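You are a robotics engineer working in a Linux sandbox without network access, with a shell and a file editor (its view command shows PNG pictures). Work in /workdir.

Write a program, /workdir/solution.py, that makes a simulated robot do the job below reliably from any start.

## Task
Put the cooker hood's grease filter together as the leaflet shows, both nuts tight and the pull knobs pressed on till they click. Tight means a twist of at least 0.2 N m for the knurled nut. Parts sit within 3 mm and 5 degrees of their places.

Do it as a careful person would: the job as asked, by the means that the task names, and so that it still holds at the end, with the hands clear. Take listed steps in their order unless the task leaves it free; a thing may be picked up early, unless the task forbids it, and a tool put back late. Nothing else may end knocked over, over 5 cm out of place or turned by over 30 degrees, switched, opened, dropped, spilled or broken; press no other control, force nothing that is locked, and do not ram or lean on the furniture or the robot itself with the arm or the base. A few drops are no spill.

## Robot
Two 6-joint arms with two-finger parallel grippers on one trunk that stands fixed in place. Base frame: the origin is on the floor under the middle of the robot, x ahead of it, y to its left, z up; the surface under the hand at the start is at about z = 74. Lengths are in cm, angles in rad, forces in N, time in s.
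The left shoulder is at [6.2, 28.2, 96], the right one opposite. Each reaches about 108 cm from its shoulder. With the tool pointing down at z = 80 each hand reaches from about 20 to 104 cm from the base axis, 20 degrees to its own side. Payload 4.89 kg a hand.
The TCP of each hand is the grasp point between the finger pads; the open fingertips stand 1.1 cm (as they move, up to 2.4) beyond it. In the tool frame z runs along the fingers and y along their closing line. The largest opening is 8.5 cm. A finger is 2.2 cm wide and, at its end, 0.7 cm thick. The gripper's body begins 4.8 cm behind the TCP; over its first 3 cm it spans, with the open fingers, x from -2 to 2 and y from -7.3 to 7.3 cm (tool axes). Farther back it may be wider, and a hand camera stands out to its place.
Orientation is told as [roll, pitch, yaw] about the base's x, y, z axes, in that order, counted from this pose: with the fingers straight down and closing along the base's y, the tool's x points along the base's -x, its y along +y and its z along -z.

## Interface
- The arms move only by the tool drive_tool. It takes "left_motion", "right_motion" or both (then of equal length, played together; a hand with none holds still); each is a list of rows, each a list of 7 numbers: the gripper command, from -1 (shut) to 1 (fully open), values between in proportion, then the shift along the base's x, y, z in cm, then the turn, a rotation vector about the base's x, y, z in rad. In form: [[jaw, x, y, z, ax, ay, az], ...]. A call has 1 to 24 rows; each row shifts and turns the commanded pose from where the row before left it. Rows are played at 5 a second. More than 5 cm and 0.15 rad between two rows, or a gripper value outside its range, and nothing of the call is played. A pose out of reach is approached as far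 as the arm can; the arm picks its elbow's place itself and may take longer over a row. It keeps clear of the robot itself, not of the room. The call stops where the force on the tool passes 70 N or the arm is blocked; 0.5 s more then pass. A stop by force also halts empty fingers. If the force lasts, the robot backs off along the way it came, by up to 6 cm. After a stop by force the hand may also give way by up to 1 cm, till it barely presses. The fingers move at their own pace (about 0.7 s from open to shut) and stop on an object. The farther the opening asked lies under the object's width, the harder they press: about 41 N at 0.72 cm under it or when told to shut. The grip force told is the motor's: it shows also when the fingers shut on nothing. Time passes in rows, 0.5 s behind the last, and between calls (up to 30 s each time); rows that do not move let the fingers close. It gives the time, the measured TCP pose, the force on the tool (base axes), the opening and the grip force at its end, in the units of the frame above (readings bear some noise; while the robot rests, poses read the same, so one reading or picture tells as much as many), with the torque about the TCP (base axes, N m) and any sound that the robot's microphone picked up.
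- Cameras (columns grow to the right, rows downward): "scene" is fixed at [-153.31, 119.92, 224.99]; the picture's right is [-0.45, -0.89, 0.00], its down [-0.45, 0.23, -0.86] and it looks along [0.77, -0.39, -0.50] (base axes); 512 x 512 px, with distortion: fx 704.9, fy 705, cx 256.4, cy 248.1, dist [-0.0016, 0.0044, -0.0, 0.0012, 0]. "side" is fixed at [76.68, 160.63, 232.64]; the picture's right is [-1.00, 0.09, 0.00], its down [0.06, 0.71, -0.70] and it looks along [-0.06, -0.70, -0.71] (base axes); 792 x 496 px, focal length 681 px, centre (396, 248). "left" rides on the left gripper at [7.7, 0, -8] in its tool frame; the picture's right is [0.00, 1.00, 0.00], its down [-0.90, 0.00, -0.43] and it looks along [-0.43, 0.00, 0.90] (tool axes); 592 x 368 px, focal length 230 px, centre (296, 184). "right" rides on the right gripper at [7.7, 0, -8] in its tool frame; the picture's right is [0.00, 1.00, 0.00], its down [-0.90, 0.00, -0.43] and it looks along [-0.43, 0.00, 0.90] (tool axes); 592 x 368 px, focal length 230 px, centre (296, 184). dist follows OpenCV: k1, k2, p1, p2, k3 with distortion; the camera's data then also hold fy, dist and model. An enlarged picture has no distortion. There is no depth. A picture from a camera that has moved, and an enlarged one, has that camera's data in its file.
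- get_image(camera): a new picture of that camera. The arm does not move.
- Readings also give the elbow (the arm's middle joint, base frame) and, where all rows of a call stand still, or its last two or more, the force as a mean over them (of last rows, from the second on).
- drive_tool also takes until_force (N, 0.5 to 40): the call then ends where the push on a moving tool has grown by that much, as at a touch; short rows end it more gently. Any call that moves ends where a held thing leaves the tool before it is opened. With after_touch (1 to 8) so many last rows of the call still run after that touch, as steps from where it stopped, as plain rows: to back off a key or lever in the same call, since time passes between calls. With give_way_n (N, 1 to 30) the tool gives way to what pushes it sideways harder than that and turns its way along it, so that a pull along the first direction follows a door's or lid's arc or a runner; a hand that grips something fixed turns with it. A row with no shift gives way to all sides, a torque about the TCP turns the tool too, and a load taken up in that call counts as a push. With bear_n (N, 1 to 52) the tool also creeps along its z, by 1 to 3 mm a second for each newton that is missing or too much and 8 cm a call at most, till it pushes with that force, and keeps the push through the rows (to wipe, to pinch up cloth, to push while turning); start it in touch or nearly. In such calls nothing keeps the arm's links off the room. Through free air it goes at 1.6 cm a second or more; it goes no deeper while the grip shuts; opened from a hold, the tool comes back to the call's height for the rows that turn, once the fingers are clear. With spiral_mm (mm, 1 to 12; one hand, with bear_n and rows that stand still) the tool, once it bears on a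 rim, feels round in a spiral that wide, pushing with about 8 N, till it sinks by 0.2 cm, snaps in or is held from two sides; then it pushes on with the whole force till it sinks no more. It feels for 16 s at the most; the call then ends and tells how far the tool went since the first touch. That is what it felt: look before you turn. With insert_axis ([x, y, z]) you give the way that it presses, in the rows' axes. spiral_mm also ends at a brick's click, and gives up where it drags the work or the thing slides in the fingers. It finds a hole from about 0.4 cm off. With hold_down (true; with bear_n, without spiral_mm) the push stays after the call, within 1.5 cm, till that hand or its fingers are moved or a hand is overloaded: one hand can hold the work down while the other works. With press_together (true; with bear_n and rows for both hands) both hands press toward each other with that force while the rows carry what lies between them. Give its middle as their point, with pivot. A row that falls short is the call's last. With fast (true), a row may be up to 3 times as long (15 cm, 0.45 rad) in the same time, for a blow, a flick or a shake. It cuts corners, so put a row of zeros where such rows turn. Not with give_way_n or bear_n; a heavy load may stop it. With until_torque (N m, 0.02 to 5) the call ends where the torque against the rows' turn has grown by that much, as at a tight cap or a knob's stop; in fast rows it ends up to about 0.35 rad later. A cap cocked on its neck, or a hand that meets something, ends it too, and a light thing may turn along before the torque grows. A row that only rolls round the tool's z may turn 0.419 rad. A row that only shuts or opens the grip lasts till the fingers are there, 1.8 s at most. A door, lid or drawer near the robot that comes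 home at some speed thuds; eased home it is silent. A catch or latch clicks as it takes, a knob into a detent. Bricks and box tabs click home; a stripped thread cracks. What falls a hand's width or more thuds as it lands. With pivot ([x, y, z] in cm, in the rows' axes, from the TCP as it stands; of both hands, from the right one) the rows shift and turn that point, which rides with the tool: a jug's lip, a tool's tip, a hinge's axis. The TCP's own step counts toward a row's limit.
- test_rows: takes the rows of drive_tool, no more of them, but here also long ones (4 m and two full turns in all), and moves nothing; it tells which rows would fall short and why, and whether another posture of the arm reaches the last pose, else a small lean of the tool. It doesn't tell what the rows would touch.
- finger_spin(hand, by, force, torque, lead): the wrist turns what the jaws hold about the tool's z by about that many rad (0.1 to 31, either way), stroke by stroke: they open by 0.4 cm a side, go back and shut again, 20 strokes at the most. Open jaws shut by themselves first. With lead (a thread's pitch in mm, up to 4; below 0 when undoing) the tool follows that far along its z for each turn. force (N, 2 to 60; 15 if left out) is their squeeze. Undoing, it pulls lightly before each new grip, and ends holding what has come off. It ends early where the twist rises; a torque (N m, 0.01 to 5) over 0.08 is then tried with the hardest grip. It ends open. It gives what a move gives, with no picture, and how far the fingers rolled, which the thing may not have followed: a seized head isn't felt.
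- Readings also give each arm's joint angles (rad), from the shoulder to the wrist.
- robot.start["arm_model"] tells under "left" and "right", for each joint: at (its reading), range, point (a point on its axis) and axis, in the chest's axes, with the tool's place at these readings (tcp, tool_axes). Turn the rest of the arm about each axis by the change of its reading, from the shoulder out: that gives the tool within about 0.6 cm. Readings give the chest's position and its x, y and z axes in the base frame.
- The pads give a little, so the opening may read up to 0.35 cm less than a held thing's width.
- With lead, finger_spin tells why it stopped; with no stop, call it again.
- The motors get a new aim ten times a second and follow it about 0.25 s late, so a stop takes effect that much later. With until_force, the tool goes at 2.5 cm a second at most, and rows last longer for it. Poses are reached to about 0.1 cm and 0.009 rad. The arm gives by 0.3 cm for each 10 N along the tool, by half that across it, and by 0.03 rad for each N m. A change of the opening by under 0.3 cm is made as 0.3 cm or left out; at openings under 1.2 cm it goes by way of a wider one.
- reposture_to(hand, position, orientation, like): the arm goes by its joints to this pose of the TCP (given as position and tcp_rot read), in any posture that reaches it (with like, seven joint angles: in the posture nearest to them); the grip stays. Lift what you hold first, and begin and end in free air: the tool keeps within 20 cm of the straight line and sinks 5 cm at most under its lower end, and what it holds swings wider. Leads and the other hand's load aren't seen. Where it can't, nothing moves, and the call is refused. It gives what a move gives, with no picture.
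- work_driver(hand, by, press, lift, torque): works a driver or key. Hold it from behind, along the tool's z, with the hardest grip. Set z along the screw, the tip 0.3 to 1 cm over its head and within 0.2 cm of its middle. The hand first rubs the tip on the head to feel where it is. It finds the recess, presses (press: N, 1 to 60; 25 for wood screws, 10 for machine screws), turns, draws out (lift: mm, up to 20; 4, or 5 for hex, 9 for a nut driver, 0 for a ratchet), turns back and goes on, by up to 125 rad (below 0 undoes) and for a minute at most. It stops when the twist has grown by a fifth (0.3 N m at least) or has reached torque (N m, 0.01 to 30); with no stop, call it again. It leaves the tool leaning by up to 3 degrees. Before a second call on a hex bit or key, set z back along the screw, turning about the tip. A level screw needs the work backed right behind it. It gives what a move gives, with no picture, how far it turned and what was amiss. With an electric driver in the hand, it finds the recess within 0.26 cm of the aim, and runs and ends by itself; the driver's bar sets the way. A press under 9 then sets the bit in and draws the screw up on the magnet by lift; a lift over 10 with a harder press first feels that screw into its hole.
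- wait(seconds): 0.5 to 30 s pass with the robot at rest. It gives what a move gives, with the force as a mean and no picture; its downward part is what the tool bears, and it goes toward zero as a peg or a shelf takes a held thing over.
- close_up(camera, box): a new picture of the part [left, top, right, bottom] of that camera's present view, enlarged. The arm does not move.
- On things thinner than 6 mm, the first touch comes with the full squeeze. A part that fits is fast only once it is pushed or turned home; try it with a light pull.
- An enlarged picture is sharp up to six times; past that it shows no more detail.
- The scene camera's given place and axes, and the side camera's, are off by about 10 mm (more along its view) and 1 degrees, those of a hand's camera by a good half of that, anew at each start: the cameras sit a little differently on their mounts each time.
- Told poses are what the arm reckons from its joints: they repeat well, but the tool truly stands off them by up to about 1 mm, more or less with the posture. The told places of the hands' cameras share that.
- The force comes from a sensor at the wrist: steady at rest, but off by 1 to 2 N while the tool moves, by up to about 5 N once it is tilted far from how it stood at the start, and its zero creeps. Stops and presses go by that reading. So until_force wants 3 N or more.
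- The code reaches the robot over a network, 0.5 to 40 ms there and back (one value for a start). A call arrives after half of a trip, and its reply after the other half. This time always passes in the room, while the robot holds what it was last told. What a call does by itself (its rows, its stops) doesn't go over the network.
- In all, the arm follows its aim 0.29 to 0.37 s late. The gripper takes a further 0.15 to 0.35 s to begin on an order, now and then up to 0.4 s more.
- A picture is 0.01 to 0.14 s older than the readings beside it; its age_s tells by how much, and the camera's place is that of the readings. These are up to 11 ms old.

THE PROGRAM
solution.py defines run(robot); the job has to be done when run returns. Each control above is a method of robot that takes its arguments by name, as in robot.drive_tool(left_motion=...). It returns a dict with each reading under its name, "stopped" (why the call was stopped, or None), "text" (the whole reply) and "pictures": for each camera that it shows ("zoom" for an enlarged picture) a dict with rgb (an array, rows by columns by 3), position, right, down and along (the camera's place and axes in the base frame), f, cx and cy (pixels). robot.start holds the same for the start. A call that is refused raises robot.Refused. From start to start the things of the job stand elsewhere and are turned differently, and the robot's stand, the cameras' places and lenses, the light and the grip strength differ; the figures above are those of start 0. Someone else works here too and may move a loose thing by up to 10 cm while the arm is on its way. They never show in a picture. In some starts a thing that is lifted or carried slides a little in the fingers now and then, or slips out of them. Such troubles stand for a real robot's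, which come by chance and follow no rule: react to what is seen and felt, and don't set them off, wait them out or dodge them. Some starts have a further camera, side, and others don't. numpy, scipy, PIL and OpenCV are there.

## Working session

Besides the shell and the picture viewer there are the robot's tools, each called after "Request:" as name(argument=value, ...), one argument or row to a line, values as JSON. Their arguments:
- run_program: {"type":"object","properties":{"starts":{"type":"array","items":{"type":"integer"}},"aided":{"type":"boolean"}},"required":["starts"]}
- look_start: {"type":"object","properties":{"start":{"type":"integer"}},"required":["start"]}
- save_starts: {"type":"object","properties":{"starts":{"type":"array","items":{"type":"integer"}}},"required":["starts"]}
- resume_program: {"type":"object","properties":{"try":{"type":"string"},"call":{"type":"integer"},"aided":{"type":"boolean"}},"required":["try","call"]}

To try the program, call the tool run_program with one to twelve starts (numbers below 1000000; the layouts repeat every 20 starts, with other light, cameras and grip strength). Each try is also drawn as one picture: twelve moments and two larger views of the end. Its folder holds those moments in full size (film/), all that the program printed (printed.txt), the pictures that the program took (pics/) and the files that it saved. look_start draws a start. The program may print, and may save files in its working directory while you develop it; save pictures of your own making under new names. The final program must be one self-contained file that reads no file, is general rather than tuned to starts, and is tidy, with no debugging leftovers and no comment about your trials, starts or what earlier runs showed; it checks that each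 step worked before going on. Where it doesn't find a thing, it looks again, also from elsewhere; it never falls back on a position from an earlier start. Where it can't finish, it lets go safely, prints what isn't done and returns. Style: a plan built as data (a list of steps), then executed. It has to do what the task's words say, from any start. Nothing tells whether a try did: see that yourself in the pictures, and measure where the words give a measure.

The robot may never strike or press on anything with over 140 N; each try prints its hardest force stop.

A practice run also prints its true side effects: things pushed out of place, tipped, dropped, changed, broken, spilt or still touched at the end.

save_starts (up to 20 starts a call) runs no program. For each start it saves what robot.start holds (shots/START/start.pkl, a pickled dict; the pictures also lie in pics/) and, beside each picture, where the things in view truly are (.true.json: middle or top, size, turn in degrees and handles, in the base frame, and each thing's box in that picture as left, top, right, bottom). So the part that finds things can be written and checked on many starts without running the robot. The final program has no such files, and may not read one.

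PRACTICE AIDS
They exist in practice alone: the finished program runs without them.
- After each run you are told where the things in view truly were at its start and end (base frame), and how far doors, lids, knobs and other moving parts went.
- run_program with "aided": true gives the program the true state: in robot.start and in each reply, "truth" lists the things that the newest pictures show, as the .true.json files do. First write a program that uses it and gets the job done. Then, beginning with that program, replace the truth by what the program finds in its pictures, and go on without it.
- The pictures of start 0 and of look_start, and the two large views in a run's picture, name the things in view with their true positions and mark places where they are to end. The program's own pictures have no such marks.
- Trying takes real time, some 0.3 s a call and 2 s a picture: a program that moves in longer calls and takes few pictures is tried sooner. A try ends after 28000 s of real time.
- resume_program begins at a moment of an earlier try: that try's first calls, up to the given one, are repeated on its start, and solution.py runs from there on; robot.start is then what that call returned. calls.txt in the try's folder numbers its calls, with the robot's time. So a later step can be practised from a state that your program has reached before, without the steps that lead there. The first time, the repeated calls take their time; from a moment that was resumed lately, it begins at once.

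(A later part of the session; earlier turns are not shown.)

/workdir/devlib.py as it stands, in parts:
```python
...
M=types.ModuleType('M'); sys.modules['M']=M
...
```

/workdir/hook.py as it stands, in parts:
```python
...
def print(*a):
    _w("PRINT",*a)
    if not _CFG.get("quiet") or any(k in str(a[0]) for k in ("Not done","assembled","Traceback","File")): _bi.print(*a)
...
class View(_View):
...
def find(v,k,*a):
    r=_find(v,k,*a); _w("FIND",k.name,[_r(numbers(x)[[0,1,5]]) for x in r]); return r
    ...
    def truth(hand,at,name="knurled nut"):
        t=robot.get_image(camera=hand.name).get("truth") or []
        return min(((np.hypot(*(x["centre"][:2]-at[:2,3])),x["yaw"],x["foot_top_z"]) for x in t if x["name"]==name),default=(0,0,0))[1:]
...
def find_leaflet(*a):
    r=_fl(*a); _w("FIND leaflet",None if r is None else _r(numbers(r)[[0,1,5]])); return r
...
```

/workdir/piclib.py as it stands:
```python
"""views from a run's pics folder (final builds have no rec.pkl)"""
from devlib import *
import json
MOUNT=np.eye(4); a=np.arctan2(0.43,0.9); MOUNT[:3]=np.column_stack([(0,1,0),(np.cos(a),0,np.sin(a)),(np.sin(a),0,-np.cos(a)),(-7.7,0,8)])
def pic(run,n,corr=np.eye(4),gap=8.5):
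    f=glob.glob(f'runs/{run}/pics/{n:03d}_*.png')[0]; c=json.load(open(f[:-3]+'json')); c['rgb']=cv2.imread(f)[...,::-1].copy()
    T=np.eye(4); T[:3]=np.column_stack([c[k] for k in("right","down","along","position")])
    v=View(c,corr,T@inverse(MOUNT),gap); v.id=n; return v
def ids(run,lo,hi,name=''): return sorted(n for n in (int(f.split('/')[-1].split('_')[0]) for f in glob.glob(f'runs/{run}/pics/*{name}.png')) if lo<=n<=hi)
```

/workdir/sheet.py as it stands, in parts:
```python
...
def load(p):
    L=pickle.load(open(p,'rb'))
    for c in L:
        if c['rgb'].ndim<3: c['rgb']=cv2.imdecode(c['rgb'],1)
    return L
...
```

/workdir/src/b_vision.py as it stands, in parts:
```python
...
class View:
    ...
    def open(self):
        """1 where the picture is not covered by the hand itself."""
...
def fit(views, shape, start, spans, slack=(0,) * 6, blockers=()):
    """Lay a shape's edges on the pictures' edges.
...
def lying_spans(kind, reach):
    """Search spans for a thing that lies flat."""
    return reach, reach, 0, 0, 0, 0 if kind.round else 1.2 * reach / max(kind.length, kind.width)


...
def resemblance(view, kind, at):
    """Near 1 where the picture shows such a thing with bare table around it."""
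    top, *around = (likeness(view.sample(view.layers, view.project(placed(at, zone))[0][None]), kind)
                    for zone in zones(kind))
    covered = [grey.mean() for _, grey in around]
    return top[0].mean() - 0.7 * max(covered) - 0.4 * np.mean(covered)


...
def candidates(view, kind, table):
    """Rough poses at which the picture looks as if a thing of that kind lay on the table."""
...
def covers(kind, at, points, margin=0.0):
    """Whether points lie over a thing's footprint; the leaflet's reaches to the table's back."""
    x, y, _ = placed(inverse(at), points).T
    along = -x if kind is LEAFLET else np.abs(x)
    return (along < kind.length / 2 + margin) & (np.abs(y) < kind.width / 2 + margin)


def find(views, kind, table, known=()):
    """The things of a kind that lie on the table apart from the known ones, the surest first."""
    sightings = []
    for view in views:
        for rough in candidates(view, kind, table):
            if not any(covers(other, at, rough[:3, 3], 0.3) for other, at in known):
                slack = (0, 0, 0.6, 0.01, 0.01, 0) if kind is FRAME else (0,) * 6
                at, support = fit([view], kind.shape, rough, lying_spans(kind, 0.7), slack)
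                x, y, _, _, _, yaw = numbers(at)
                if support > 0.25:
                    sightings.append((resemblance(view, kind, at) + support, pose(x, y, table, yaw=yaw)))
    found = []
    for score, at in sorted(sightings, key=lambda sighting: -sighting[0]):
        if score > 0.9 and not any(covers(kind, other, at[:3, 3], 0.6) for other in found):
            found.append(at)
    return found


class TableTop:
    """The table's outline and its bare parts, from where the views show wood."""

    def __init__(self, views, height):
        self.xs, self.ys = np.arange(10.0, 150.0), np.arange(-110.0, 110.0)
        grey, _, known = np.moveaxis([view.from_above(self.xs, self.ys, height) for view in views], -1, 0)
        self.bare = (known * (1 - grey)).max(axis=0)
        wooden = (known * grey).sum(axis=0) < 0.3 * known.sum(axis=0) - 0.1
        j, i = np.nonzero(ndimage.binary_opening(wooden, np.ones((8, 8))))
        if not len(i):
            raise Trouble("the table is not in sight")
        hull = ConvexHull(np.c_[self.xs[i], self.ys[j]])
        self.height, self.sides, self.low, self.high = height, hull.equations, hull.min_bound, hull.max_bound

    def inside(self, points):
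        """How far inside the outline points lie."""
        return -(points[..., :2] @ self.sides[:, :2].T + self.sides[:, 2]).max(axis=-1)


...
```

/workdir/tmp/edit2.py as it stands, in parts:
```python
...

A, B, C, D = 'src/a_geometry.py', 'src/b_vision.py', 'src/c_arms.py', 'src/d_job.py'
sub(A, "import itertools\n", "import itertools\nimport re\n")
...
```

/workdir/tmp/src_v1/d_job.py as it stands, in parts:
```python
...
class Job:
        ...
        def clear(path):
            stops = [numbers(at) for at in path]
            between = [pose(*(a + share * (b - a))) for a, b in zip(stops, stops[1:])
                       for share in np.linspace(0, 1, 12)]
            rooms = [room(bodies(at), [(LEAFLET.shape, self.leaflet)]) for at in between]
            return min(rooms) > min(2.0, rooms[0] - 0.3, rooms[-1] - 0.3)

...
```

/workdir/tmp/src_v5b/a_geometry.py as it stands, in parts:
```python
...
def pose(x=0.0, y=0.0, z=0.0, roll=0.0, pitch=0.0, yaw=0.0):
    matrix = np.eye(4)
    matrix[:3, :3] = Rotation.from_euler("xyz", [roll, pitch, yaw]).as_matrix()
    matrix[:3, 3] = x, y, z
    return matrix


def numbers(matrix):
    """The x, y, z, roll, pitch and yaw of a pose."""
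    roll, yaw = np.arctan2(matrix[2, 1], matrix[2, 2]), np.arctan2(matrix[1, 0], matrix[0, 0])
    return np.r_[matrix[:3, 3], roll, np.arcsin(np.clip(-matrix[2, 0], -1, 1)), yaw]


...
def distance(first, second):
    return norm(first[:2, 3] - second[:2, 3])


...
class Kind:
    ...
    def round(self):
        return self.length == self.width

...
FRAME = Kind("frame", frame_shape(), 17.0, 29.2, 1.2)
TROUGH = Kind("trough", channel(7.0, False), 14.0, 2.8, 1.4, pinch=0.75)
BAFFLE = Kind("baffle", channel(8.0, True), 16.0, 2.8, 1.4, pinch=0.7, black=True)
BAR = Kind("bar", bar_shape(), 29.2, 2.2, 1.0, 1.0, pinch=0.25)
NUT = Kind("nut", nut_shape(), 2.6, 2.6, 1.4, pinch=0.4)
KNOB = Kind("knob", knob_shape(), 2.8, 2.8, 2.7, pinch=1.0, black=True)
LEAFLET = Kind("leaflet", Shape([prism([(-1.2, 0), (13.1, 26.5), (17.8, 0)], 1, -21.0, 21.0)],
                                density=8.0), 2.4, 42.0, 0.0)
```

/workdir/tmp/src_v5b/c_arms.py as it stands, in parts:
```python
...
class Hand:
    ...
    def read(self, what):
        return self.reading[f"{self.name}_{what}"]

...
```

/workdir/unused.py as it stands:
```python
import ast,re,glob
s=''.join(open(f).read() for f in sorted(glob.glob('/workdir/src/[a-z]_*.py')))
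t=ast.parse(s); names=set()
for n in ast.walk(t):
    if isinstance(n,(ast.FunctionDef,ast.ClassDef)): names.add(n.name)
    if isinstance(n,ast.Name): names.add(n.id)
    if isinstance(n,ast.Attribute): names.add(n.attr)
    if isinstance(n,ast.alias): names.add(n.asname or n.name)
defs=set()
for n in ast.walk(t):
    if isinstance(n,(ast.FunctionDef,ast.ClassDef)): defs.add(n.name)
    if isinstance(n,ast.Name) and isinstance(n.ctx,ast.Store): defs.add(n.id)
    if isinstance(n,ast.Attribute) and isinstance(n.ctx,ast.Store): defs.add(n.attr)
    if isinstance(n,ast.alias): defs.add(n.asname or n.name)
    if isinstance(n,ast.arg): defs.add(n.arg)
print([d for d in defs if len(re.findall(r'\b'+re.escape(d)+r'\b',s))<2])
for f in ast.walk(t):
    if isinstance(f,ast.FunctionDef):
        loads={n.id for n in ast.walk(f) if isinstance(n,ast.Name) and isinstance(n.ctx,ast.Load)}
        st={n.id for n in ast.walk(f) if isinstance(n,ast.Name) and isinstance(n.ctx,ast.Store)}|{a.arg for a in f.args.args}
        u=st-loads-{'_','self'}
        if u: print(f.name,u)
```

View /workdir/runs/033_start102/film.png

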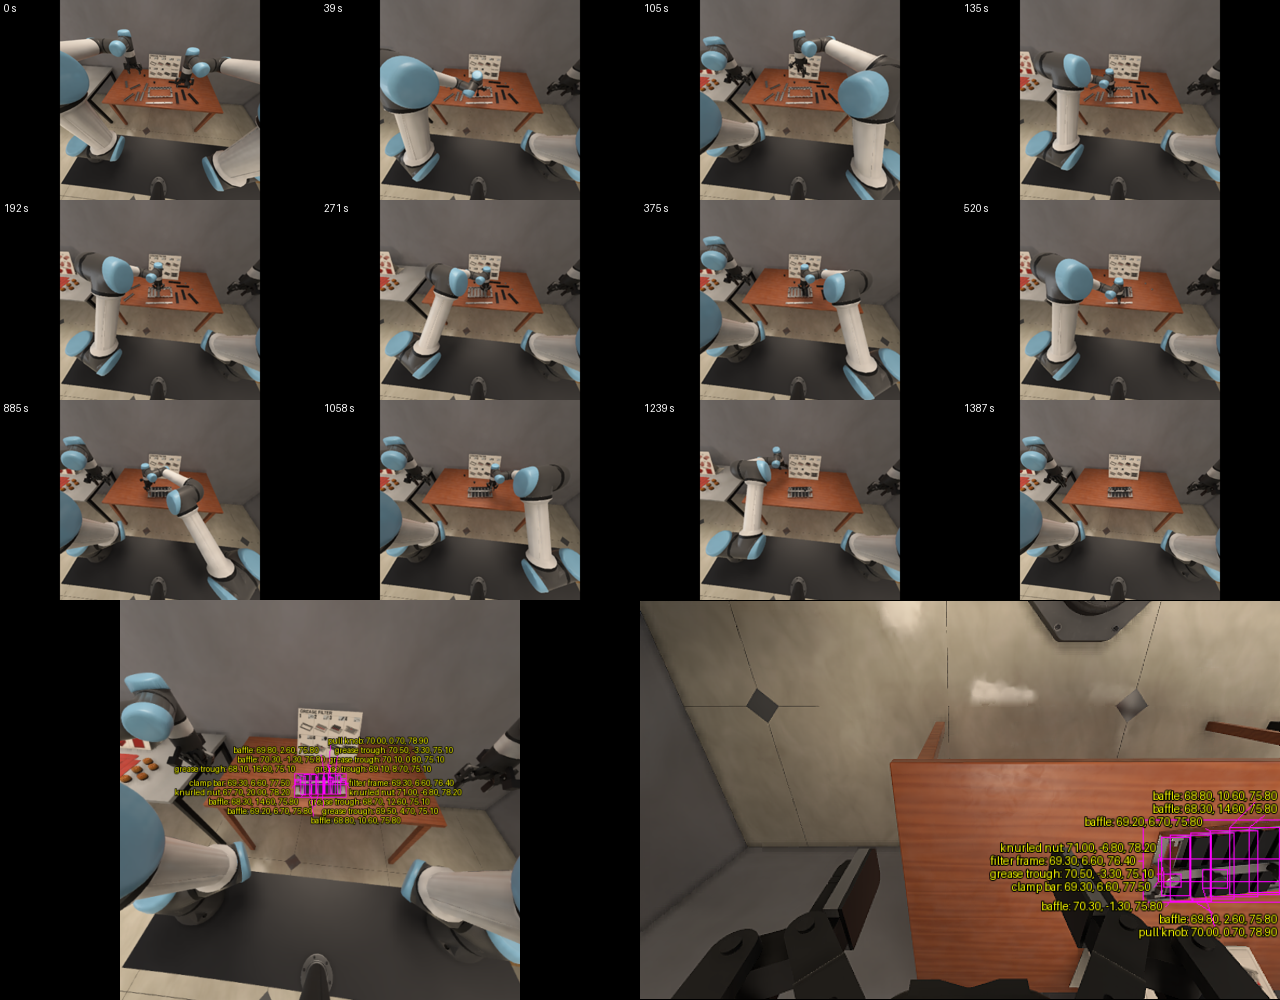

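```bash
cd /workdir; cat > t20.py <<'EOF'
from piclib import *
cv2.setNumThreads(1)
S=pickle.load(open('tmp/surveys.pkl','rb')); part=int(sys.argv[1])
def true(n):
    out={}
    for f in glob.glob(f'shots/{n}/pics/*.true.json'):
        d=json.load(open(f))
        for t in (d if isinstance(d,list) else d['things']): out[(t['name'],*t['centre'][:2])]=t
    return truth(out.values())
seen=set()
for i,(R,(ns,cal)) in enumerate(sorted(S.items(),key=lambda kv:int(kv[0].split('start')[1])%20)):
    st=int(R.split('start')[1]); lay=st%20
    if st in seen or lay%2!=part: continue
    seen.add(st)
    views=[pic(R,n,cal[i>2][0]) for i,n in enumerate(ns)]; table=(cal[0][1][2,3]+cal[1][1][2,3])/2; frame=cal[1][1]
    top=TableTop(views,table); L=find_leaflet(views,top); loose=[]; T=true(lay); msg=[]
    for kind,n in ((BAR,1),(BAFFLE,5),(TROUGH,6),(KNOB,2),(NUT,2)):
        found=find(views,kind,table,[(FRAME,frame),(LEAFLET,L)]+loose); loose+=[(kind,a) for a in found[:n]]
        err=[min(distance(a,b) for k,b in T if k is kind) for a in found[:n]]
        msg.append('%s %d/%d %.2f'%(kind.name,len(found),n,max([e for e in err if e<1] or [9]))+''.join(' OFF%s'%numbers(a)[:2].round(1) for a,e in zip(found,err) if e>1)+''.join(' EXTRA%s'%numbers(a)[:2].round(1) for a in found[n:]))
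    print(R,lay,'|'.join(msg),'top',top.low,top.high,flush=True)
EOF
export OMP_NUM_THREADS=1 OPENBLAS_NUM_THREADS=1; (python3 t20.py 0 > tmp/s0.txt 2>&1 &  python3 t20.py 1 > tmp/s1.txt 2>&1; wait); cat tmp/s0.txt tmp/s1.txt
```

```text
021_start0 0 bar 1/1 0.12|baffle 5/5 0.09|trough 6/6 0.09|knob 2/2 0.03 OFF[81.2 41.9]|nut 2/2 0.08 top [ 48. -59.] [118.  69.]
016_start2 2 bar 1/1 0.17|baffle 5/5 0.21|trough 6/6 0.13|knob 2/2 0.09 OFF[99.9 32.5]|nut 2/2 0.11 top [ 48. -59.] [118.  69.]
019_start22 2 bar 1/1 0.14|baffle 5/5 0.13|trough 6/6 0.15|knob 2/2 0.08 OFF[99.8 32.5]|nut 2/2 0.13 top [ 48. -59.] [118.  69.]
032_start102 2 bar 1/1 0.14|baffle 5/5 0.09|trough 6/6 0.09|knob 2/2 0.01 OFF[99.8 32.4]|nut 2/2 0.06 top [ 48. -59.] [118.  69.]
014_start4 4 bar 1/1 0.13|baffle 5/5 0.15|trough 6/6 0.13|knob 2/2 0.05 OFF[57.2 47.1]|nut 3/2 0.12 EXTRA[63.7  8.6] top [ 39. -69.] [108.  59.]
016_start6 6 bar 1/1 0.27|baffle 5/5 0.23|trough 6/6 0.30|knob 2/2 0.18 OFF[86.4 37.7]|nut 2/2 0.19 top [ 49. -59.] [118.  69.]
019_start26 6 bar 1/1 0.15|baffle 5/5 0.16|trough 6/6 0.20|knob 2/2 0.16 OFF[86.3 37.7]|nut 3/2 0.12 EXTRA[69.8 -8.9] top [ 48. -59.] [118.  69.]
032_start106 6 bar 1/1 0.07|baffle 5/5 0.19|trough 6/6 0.14|knob 2/2 0.09 OFF[86.3 37.8]|nut 2/2 0.15 top [ 48. -59.] [118.  69.]
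014_start8 8 bar 1/1 0.06|baffle 5/5 0.09|trough 6/6 0.12|knob 2/2 0.03 OFF[77.6 37.7]|nut 2/2 0.04 top [ 44. -69.] [113.  59.]
016_start10 10 bar 1/1 0.06|baffle 5/5 0.11|trough 6/6 0.14|knob 2/2 0.08 OFF[69.9 17.2]|nut 3/2 0.08 EXTRA[72.1  6.3] top [ 48. -74.] [118.  54.]
017_start12 12 bar 1/1 0.06|baffle 5/5 0.09|trough 6/6 0.09|knob 2/2 0.07 OFF[69.1 50.3]|nut 2/2 0.04 top [ 49. -64.] [118.  64.]
015_start14 14 bar 1/1 0.17|baffle 5/5 0.24|trough 6/6 0.22|knob 2/2 0.06 OFF[78.5 30.1]|nut 2/2 0.13 top [ 39. -69.] [108.  59.]
015_start16 16 bar 1/1 0.08|baffle 5/5 0.10|trough 6/6 0.15|knob 2/2 0.10 OFF[86.4 31.1]|nut 2/2 0.14 top [ 44. -74.] [113.  54.]
018_start18 18 bar 1/1 0.03|baffle 5/5 0.14|trough 6/6 0.11|knob 2/2 0.08 OFF[39.3 39.1]|nut 2/2 0.10 top [ 34. -59.] [103.  69.]
014_start1 1 bar 1/1 0.07|baffle 5/5 0.14|trough 6/6 0.10|knob 2/2 0.03 OFF[59.6 48. ]|nut 2/2 0.13 top [ 44. -64.] [113.  64.]
032_start101 1 bar 1/1 0.12|baffle 5/5 0.20|trough 6/6 0.13|knob 2/2 0.12 OFF[59.7 48.2]|nut 2/2 0.05 top [ 44. -64.] [113.  65.]
016_start3 3 bar 1/1 0.14|baffle 5/5 0.13|trough 6/6 0.14|knob 2/2 0.14 OFF[81.9 18.8]|nut 2/2 0.14 top [ 44. -64.] [113.  64.]
019_start23 3 bar 1/1 0.14|baffle 5/5 0.08|trough 6/6 0.18|knob 2/2 0.14 OFF[81.8 18.9]|nut 2/2 0.07 top [ 44. -64.] [113.  64.]
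032_start103 3 bar 1/1 0.08|baffle 5/5 0.06|trough 6/6 0.10|knob 2/2 0.13 OFF[81.9 18.8]|nut 2/2 0.07 top [ 44. -64.] [113.  64.]
014_start5 5 bar 1/1 0.07|baffle 5/5 0.16|trough 6/6 0.10|knob 2/2 0.11 OFF[73.7 59.2]|nut 2/2 0.09 top [ 44. -54.] [113.  74.]
016_start7 7 bar 1/1 0.01|baffle 5/5 0.23|trough 6/6 0.11|knob 2/2 0.07 OFF[71.5 51.6]|nut 2/2 0.08 top [ 49. -54.] [118.  74.]
019_start27 7 bar 1/1 0.05|baffle 5/5 0.07|trough 6/6 0.22|knob 2/2 0.10 OFF[71.5 51.5]|nut 2/2 0.07 top [ 48. -54.] [118.  74.]
032_start107 7 bar 1/1 0.03|baffle 5/5 0.12|trough 6/6 0.16|knob 2/2 0.13 OFF[71.6 51.6]|nut 2/2 0.04 top [ 48. -54.] [118.  74.]
016_start9 9 bar 1/1 0.14|baffle 5/5 0.16|trough 6/6 0.16|knob 2/2 0.11 OFF[40.9 32.5]|nut 2/2 0.11 top [ 34. -59.] [103.  69.]
019_start29 9 bar 1/1 0.07|baffle 5/5 0.14|trough 6/6 0.20|knob 2/2 0.05 OFF[40.8 32.5]|nut 2/2 0.07 top [ 34. -59.] [103.  69.]
032_start109 9 bar 1/1 0.09|baffle 5/5 0.28|trough 6/6 0.35|knob 2/2 0.10 OFF[40.9 32.5]|nut 2/2 0.29 top [ 34. -59.] [103.  69.]
015_start11 11 bar 1/1 0.14|baffle 5/5 0.19|trough 6/6 0.10|knob 2/2 0.10 OFF[71.8 34.8]|nut 2/2 0.14 top [ 44. -59.] [113.  69.]
016_start13 13 bar 1/1 0.07|baffle 5/5 0.15|trough 6/6 0.23|knob 2/2 0.12 OFF[79.7 41.4]|nut 2/2 0.11 top [ 49. -59.] [118.  69.]
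019_start33 13 bar 1/1 0.12|baffle 5/5 0.07|trough 6/6 0.16|knob 2/2 0.03 OFF[79.5 41.5]|nut 2/2 0.10 top [ 48. -59.] [118.  69.]
018_start15 15 bar 1/1 0.07|baffle 5/5 0.11|trough 6/6 0.17|knob 2/2 0.07 OFF[74.6 19.5]|nut 2/2 0.11 top [ 49. -74.] [118.  54.]
015_start17 17 bar 1/1 0.13|baffle 5/5 0.11|trough 6/6 0.13|knob 2/2 0.03 OFF[64.6 30.2]|nut 2/2 0.07 top [ 54. -69.] [123.  59.]
019_start37 17 bar 1/1 0.15|baffle 5/5 0.11|trough 6/6 0.11|knob 2/2 0.02 OFF[64.5 30.3]|nut 2/2 0.19 top [ 54. -69.] [123.  59.]
032_start117 17 bar 1/1 0.09|baffle 5/5 0.24|trough 6/6 0.17|knob 2/2 0.06 OFF[64.6 30.2]|nut 2/2 0.24 top [ 54. -69.] [123.  59.]
015_start19 19 bar 1/1 0.10|baffle 5/5 0.14|trough 6/6 0.18|knob 2/2 0.12 OFF[51.8 26.7]|nut 2/2 0.06 top [ 49. -64.] [118.  64.]
019_start39 19 bar 1/1 0.22|baffle 5/5 0.18|trough 6/6 0.22|knob 2/2 0.12 OFF[51.7 26.7]|nut 2/2 0.14 top [ 49. -64.] [118.  64.]
032_start119 19 bar 1/1 0.14|baffle 5/5 0.12|trough 6/6 0.09|knob 2/2 0.06 OFF[51.7 26.7]|nut 2/2 0.15 top [ 49. -64.] [118.  64.]
```

```bash
cd /workdir; python3 - <<'EOF'
p='/workdir/src/b_vision.py'; s=open(p).read()
old=s[s.index('def find(views'):s.index('class TableTop')]
new='''def find(views, kind, table, known=()):
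    """The things of a kind that lie on the table apart from the known ones, the surest first."""
    def free(at, margin):
        return not any(covers(other, there, at[:3, 3], margin) for other, there in known)

    slack = (0, 0, 0.6, 0.01, 0.01, 0) if kind is FRAME else (0,) * 6
    sightings = []
    for view in views:
        for rough in candidates(view, kind, table):
            if free(rough, 0.3):
                at, support = fit([view], kind.shape, rough, lying_spans(kind, 0.7), slack)
                x, y, _, _, _, yaw = numbers(at)
                if support > 0.25 and free(at, 0.9):
                    sightings.append((resemblance(view, kind, at) + support, pose(x, y, table, yaw=yaw)))
    found = []
    for score, at in sorted(sightings, key=lambda sighting: -sighting[0]):
        if score > 0.9 and not any(covers(kind, other, at[:3, 3], 0.6) for other in found):
            found.append(at)
    return found


'''
open(p,'w').write(s.replace(old,new))
EOF
cat > t21.py <<'EOF'
from piclib import *
import inspect
cv2.setNumThreads(1)
src=open('src/b_vision.py').read(); f=src[src.index('def find(views'):src.index('class TableTop')].replace('def find(','def find2(').replace('score > 0.9 and ','').replace('found.append(at)','found.append(at); SC.append(score)')
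M.SC=[]; exec(f,M.__dict__)
S=pickle.load(open('tmp/surveys.pkl','rb')); part=int(sys.argv[1]); seen=set()
for i,(R,(ns,cal)) in enumerate(sorted(S.items(),key=lambda kv:int(kv[0].split('start')[1])%20)):
    st=int(R.split('start')[1]); lay=st%20
    if st in seen or lay%2!=part: continue
    seen.add(st)
    raw=[pic(R,n) for n in ns]; M.SC.clear(); fr=M.find2(raw,FRAME,74.0); msg=['frame %.2f/%s d%.1f'%(M.SC[0],'%.2f'%M.SC[1] if len(M.SC)>1 else '-',distance(fr[0],cal[1][1]))]
    views=[pic(R,n,cal[i>2][0]) for i,n in enumerate(ns)]; table=(cal[0][1][2,3]+cal[1][1][2,3])/2; frame=cal[1][1]
    top=TableTop(views,table); L=find_leaflet(views,top); loose=[]
    for kind,n in ((BAR,1),(BAFFLE,5),(TROUGH,6),(KNOB,2),(NUT,2)):
        M.SC.clear(); found=M.find2(views,kind,table,[(FRAME,frame),(LEAFLET,L)]+loose); loose+=[(kind,a) for a in found[:n]]
        msg.append('%s %.2f/%s'%(kind.name,M.SC[n-1],'%.2f%s'%(M.SC[n],numbers(found[n])[:2].round()) if len(M.SC)>n else '-'))
    print(R,lay,' | '.join(msg),flush=True)
EOF
export OMP_NUM_THREADS=1 OPENBLAS_NUM_THREADS=1; (python3 t21.py 0 > tmp/s0.txt 2>&1 &  python3 t21.py 1 > tmp/s1.txt 2>&1; wait); cat tmp/s0.txt tmp/s1.txt
```

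```text
021_start0 0 frame 1.32/- d0.2 | bar 1.50/- | baffle 1.45/- | trough 1.35/- | knob 1.52/- | nut 1.65/0.30[99. -4.]
016_start2 2 frame 1.23/- d0.7 | bar 1.57/- | baffle 1.38/- | trough 1.29/- | knob 1.52/- | nut 1.72/-
019_start22 2 frame 1.24/- d0.7 | bar 1.45/- | baffle 1.49/- | trough 1.31/- | knob 1.41/- | nut 1.76/-
032_start102 2 frame 1.29/- d0.5 | bar 1.51/- | baffle 1.53/- | trough 1.30/- | knob 1.37/- | nut 1.78/-
014_start4 4 frame 1.33/- d0.5 | bar 1.48/0.68[73. 28.] | baffle 1.32/0.84[73. 37.] | trough 1.30/- | knob 1.58/- | nut 1.69/-
016_start6 6 frame 1.03/- d0.7 | bar 1.55/- | baffle 1.53/- | trough 1.21/- | knob 1.45/- | nut 1.54/-
019_start26 6 frame 1.12/- d0.7 | bar 1.55/0.45[93. 26.] | baffle 1.56/- | trough 1.35/- | knob 1.56/- | nut 1.58/-
032_start106 6 frame 1.37/- d0.6 | bar 1.50/- | baffle 1.41/- | trough 1.48/- | knob 1.50/- | nut 1.62/-
014_start8 8 frame 1.00/- d1.6 | bar 1.37/- | baffle 1.39/- | trough 1.44/- | knob 1.61/- | nut 1.72/-
016_start10 10 frame 1.19/- d0.5 | bar 1.54/0.48[65. 18.] | baffle 1.55/- | trough 1.47/- | knob 1.65/- | nut 1.46/-
017_start12 12 frame 1.28/- d0.9 | bar 1.57/0.43[69. 20.] | baffle 1.53/- | trough 1.36/- | knob 1.61/- | nut 1.60/-
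015_start14 14 frame 1.18/- d0.5 | bar 1.38/- | baffle 1.54/- | trough 1.33/- | knob 1.60/- | nut 1.73/-
015_start16 16 frame 1.36/- d0.5 | bar 1.45/- | baffle 1.38/- | trough 1.32/- | knob 1.51/- | nut 1.48/-
018_start18 18 frame 1.26/- d0.1 | bar 1.26/- | baffle 1.41/- | trough 0.99/0.66[ 32. -45.] | knob 1.49/- | nut 1.78/-
014_start1 1 frame 1.29/- d0.4 | bar 1.52/- | baffle 1.35/- | trough 1.31/- | knob 1.62/- | nut 1.43/-
032_start101 1 frame 1.30/- d0.3 | bar 1.56/- | baffle 1.42/- | trough 1.46/- | knob 1.57/- | nut 1.67/-
016_start3 3 frame 1.34/- d0.9 | bar 1.57/- | baffle 1.61/- | trough 1.23/- | knob 1.42/- | nut 1.61/-
019_start23 3 frame 1.24/- d0.7 | bar 1.45/0.43[58. 32.] | baffle 1.40/- | trough 1.09/- | knob 1.50/- | nut 1.74/-
032_start103 3 frame 1.36/- d0.6 | bar 1.60/0.39[78. 19.] | baffle 1.56/0.75[96. 29.] | trough 1.40/- | knob 1.59/- | nut 1.67/-
014_start5 5 frame 1.10/- d1.1 | bar 1.31/- | baffle 1.44/- | trough 0.93/- | knob 1.59/- | nut 1.67/-
016_start7 7 frame 1.20/- d1.0 | bar 1.50/- | baffle 1.52/- | trough 1.21/- | knob 1.41/- | nut 1.56/-
019_start27 7 frame 0.91/- d0.6 | bar 1.43/- | baffle 1.49/- | trough 1.18/- | knob 1.29/- | nut 1.57/-
032_start107 7 frame 1.13/- d0.4 | bar 1.51/- | baffle 1.50/- | trough 1.25/- | knob 1.41/- | nut 1.57/-
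016_start9 9 frame 1.20/- d0.4 | bar 1.39/- | baffle 1.43/- | trough 1.15/0.60[ 32. -45.] | knob 1.41/- | nut 1.70/-
019_start29 9 frame 1.21/- d0.3 | bar 1.47/- | baffle 1.34/- | trough 1.25/- | knob 1.51/- | nut 1.60/-
032_start109 9 frame 1.09/- d0.9 | bar 1.40/- | baffle 1.40/- | trough 0.96/- | knob 1.29/- | nut 1.60/-
015_start11 11 frame 1.15/- d0.8 | bar 1.46/- | baffle 1.39/- | trough 1.25/- | knob 1.65/- | nut 1.74/-
016_start13 13 frame 1.12/- d0.9 | bar 1.52/- | baffle 1.53/- | trough 1.30/- | knob 1.49/- | nut 1.58/-
019_start33 13 frame 1.21/- d1.3 | bar 1.51/- | baffle 1.53/- | trough 0.96/- | knob 1.33/- | nut 1.55/-
018_start15 15 frame 1.29/- d0.5 | bar 1.45/- | baffle 1.53/- | trough 1.33/- | knob 1.38/- | nut 1.33/-
015_start17 17 frame 1.27/- d0.4 | bar 1.44/0.42[90. 26.] | baffle 1.16/- | trough 1.27/- | knob 1.43/- | nut 1.63/-
019_start37 17 frame 1.29/- d0.4 | bar 1.47/0.42[82. 13.] | baffle 1.38/- | trough 1.38/- | knob 1.56/- | nut 1.59/-
032_start117 17 frame 1.30/- d0.8 | bar 1.44/- | baffle 1.31/- | trough 1.11/- | knob 1.43/- | nut 1.58/-
015_start19 19 frame 1.32/- d0.7 | bar 1.60/0.52[73. 22.] | baffle 1.40/- | trough 1.41/- | knob 1.50/- | nut 1.57/-
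019_start39 19 frame 1.24/- d0.2 | bar 1.53/0.50[73. 22.] | baffle 1.42/- | trough 1.30/- | knob 1.58/- | nut 1.54/-
032_start119 19 frame 1.15/- d1.4 | bar 1.51/- | baffle 1.44/- | trough 1.48/- | knob 1.59/- | nut 1.40/-
```

```bash
cd /workdir; python3 - <<'EOF'
p='/workdir/src/b_vision.py'; s=open(p).read()
a='''    found = []
    for score, at in sorted(sightings, key=lambda sighting: -sighting[0]):
        if score > 0.9 and not any('''
b='''    found, enough = [], 0.6 if kind is FRAME else 0.9       # the frame is hollow, and has no look-alike
    for score, at in sorted(sightings, key=lambda sighting: -sighting[0]):
        if score > enough and not any('''
if a in s: s=s.replace(a,b); open(p,'w').write(s)
print(b in s)
EOF
python3 unused.py; python3 build.py final; awk 'length>110' solution.py; diff tmp/final_v5.py solution.py; cp solution.py tmp/final_v6.py; rm -rf tmp/src_v6; cp -r src tmp/src_v6
```

```text
True
[]
1560 lines
459c459
<               near & at_end & (x < 0)] + ([] if kind is LEAFLET else [near & at_end & (x > 0)])
---
>               near & at_end & (x < 0), near & at_end & (x > 0)]
466c466
<     alike = grey if kind in (FRAME, LEAFLET) else grey * (dark if kind.black else 1 - 0.7 * dark)
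---
>     alike = grey if kind is FRAME else grey * (dark if kind.black else 1 - 0.7 * dark)
477a478,485
> def stencil(points, yaw, cell, half):
>     """A kernel, half cells in radius, that gives a map's mean over some points turned by an angle."""
>     i, j = (np.rint(placed(pose(yaw=yaw), points)[:, :2] / cell).astype(int) + half).T
>     kernel = np.zeros((2 * half + 1, 2 * half + 1), np.float32)
>     np.add.at(kernel, (j, i), 1 / len(points))
>     return kernel
> 
> 
486,490c494,495
<         stencils = np.zeros((2, 2 * half + 1, 2 * half + 1), np.float32)
<         for number, zone in enumerate(zones(kind)):
<             i, j = (np.rint(placed(pose(yaw=yaw), zone)[:, :2] / CELL).astype(int) + half).T
<             np.add.at(stencils[min(number, 1)], (j, i), (0.3 if number else 1.0) / len(zone))
<         scores.append(cv2.filter2D(alike, -1, stencils[0]) - cv2.filter2D(grey, -1, stencils[1]))
---
>         top, *around = (stencil(zone, yaw, CELL, half) for zone in zones(kind))
>         scores.append(cv2.filter2D(alike, -1, top) - 0.3 * cv2.filter2D(grey, -1, sum(around)))
505a511,514
>     def free(at, margin):
>         return not any(covers(other, there, at[:3, 3], margin) for other, there in known)
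> 
>     slack = (0, 0, 0.6, 0.01, 0.01, 0) if kind is FRAME else (0,) * 6
509,510c518
<             if not any(covers(other, at, rough[:3, 3], 0.3) for other, at in known):
<                 slack = (0, 0, 0.6, 0.01, 0.01, 0) if kind is FRAME else (0,) * 6
---
>             if free(rough, 0.3):
513c521
<                 if support > 0.25:
---
>                 if support > 0.25 and free(at, 0.9):
515c523
<     found = []
---
>     found, enough = [], 0.6 if kind is FRAME else 0.9       # the frame is hollow, and has no look-alike
517c525
<         if score > 0.9 and not any(covers(kind, other, at[:3, 3], 0.6) for other in found):
---
>         if score > enough and not any(covers(kind, other, at[:3, 3], 0.6) for other in found):
523c531
<     """The table's outline, from where the views show wood."""
---
>     """The table's outline and its bare parts, from where the views show wood."""
526,529c534,538
<         xs, ys = np.arange(10.0, 150.0), np.arange(-110.0, 110.0)
<         maps = np.array([view.from_above(xs, ys, height) for view in views])
<         looks, grey = maps[..., 2].sum(axis=0), (maps[..., 2] * maps[..., 0]).sum(axis=0)
<         j, i = np.nonzero(ndimage.binary_opening(grey < 0.3 * looks - 0.1, np.ones((8, 8))))
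---
>         self.xs, self.ys = np.arange(10.0, 150.0), np.arange(-110.0, 110.0)
>         grey, _, known = np.moveaxis([view.from_above(self.xs, self.ys, height) for view in views], -1, 0)
>         self.bare = (known * (1 - grey)).max(axis=0)
>         wooden = (known * grey).sum(axis=0) < 0.3 * known.sum(axis=0) - 0.1
>         j, i = np.nonzero(ndimage.binary_opening(wooden, np.ones((8, 8))))
532c541
<         hull = ConvexHull(np.c_[xs[i], ys[j]])
---
>         hull = ConvexHull(np.c_[self.xs[i], self.ys[j]])
539a549,564
> def find_leaflet(views, top):
>     """The leaflet hides a broad patch of the table from all views, with wood before and beside it."""
>     x, y = np.mgrid[-5:11:0.5, -25:25.1:0.5].reshape(2, -1)
>     within, abreast = np.abs(y) < 20.3, (x > -1) & (x < 4)
>     chosen = within & (x > -0.6), within & (x < -1.9), abreast & (y > 22), abreast & (y < -22)
>     patches = [np.c_[x, y, 0 * x][zone] for zone in chosen]
>     yaws, scores = np.arange(-np.pi, np.pi, 0.04), []
>     for yaw in yaws:
>         hidden, *around = (cv2.filter2D(top.bare, -1, stencil(patch, yaw, 1.0, 28)) for patch in patches)
>         scores.append(np.min(around, axis=0) + np.mean(around, axis=0) - 3 * hidden)
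>     turn, j, i = np.unravel_index(np.argmax(scores), np.shape(scores))
>     rough = pose(top.xs[i], top.ys[j], top.height, yaw=yaws[turn])
>     at, support = fit(views, LEAFLET.shape, rough, lying_spans(LEAFLET, 1.5))
>     return at if scores[turn][j, i] > 1.3 and support > 0.2 else None
> 
> 
1024c1049
<             self.leaflet = next(iter(find(views, LEAFLET, self.table, [(FRAME, self.frame)])), None)
---
>             self.map_table(views)
1037a1063,1068
>     def map_table(self, views):
>         self.top = TableTop(views, self.table)
>         leaflet = find_leaflet(views, self.top)
>         if leaflet is not None:
>             self.leaflet = leaflet
> 
1104d1134
<         self.top = TableTop(views, self.table)
1119a1150
>         self.map_table(views)
```

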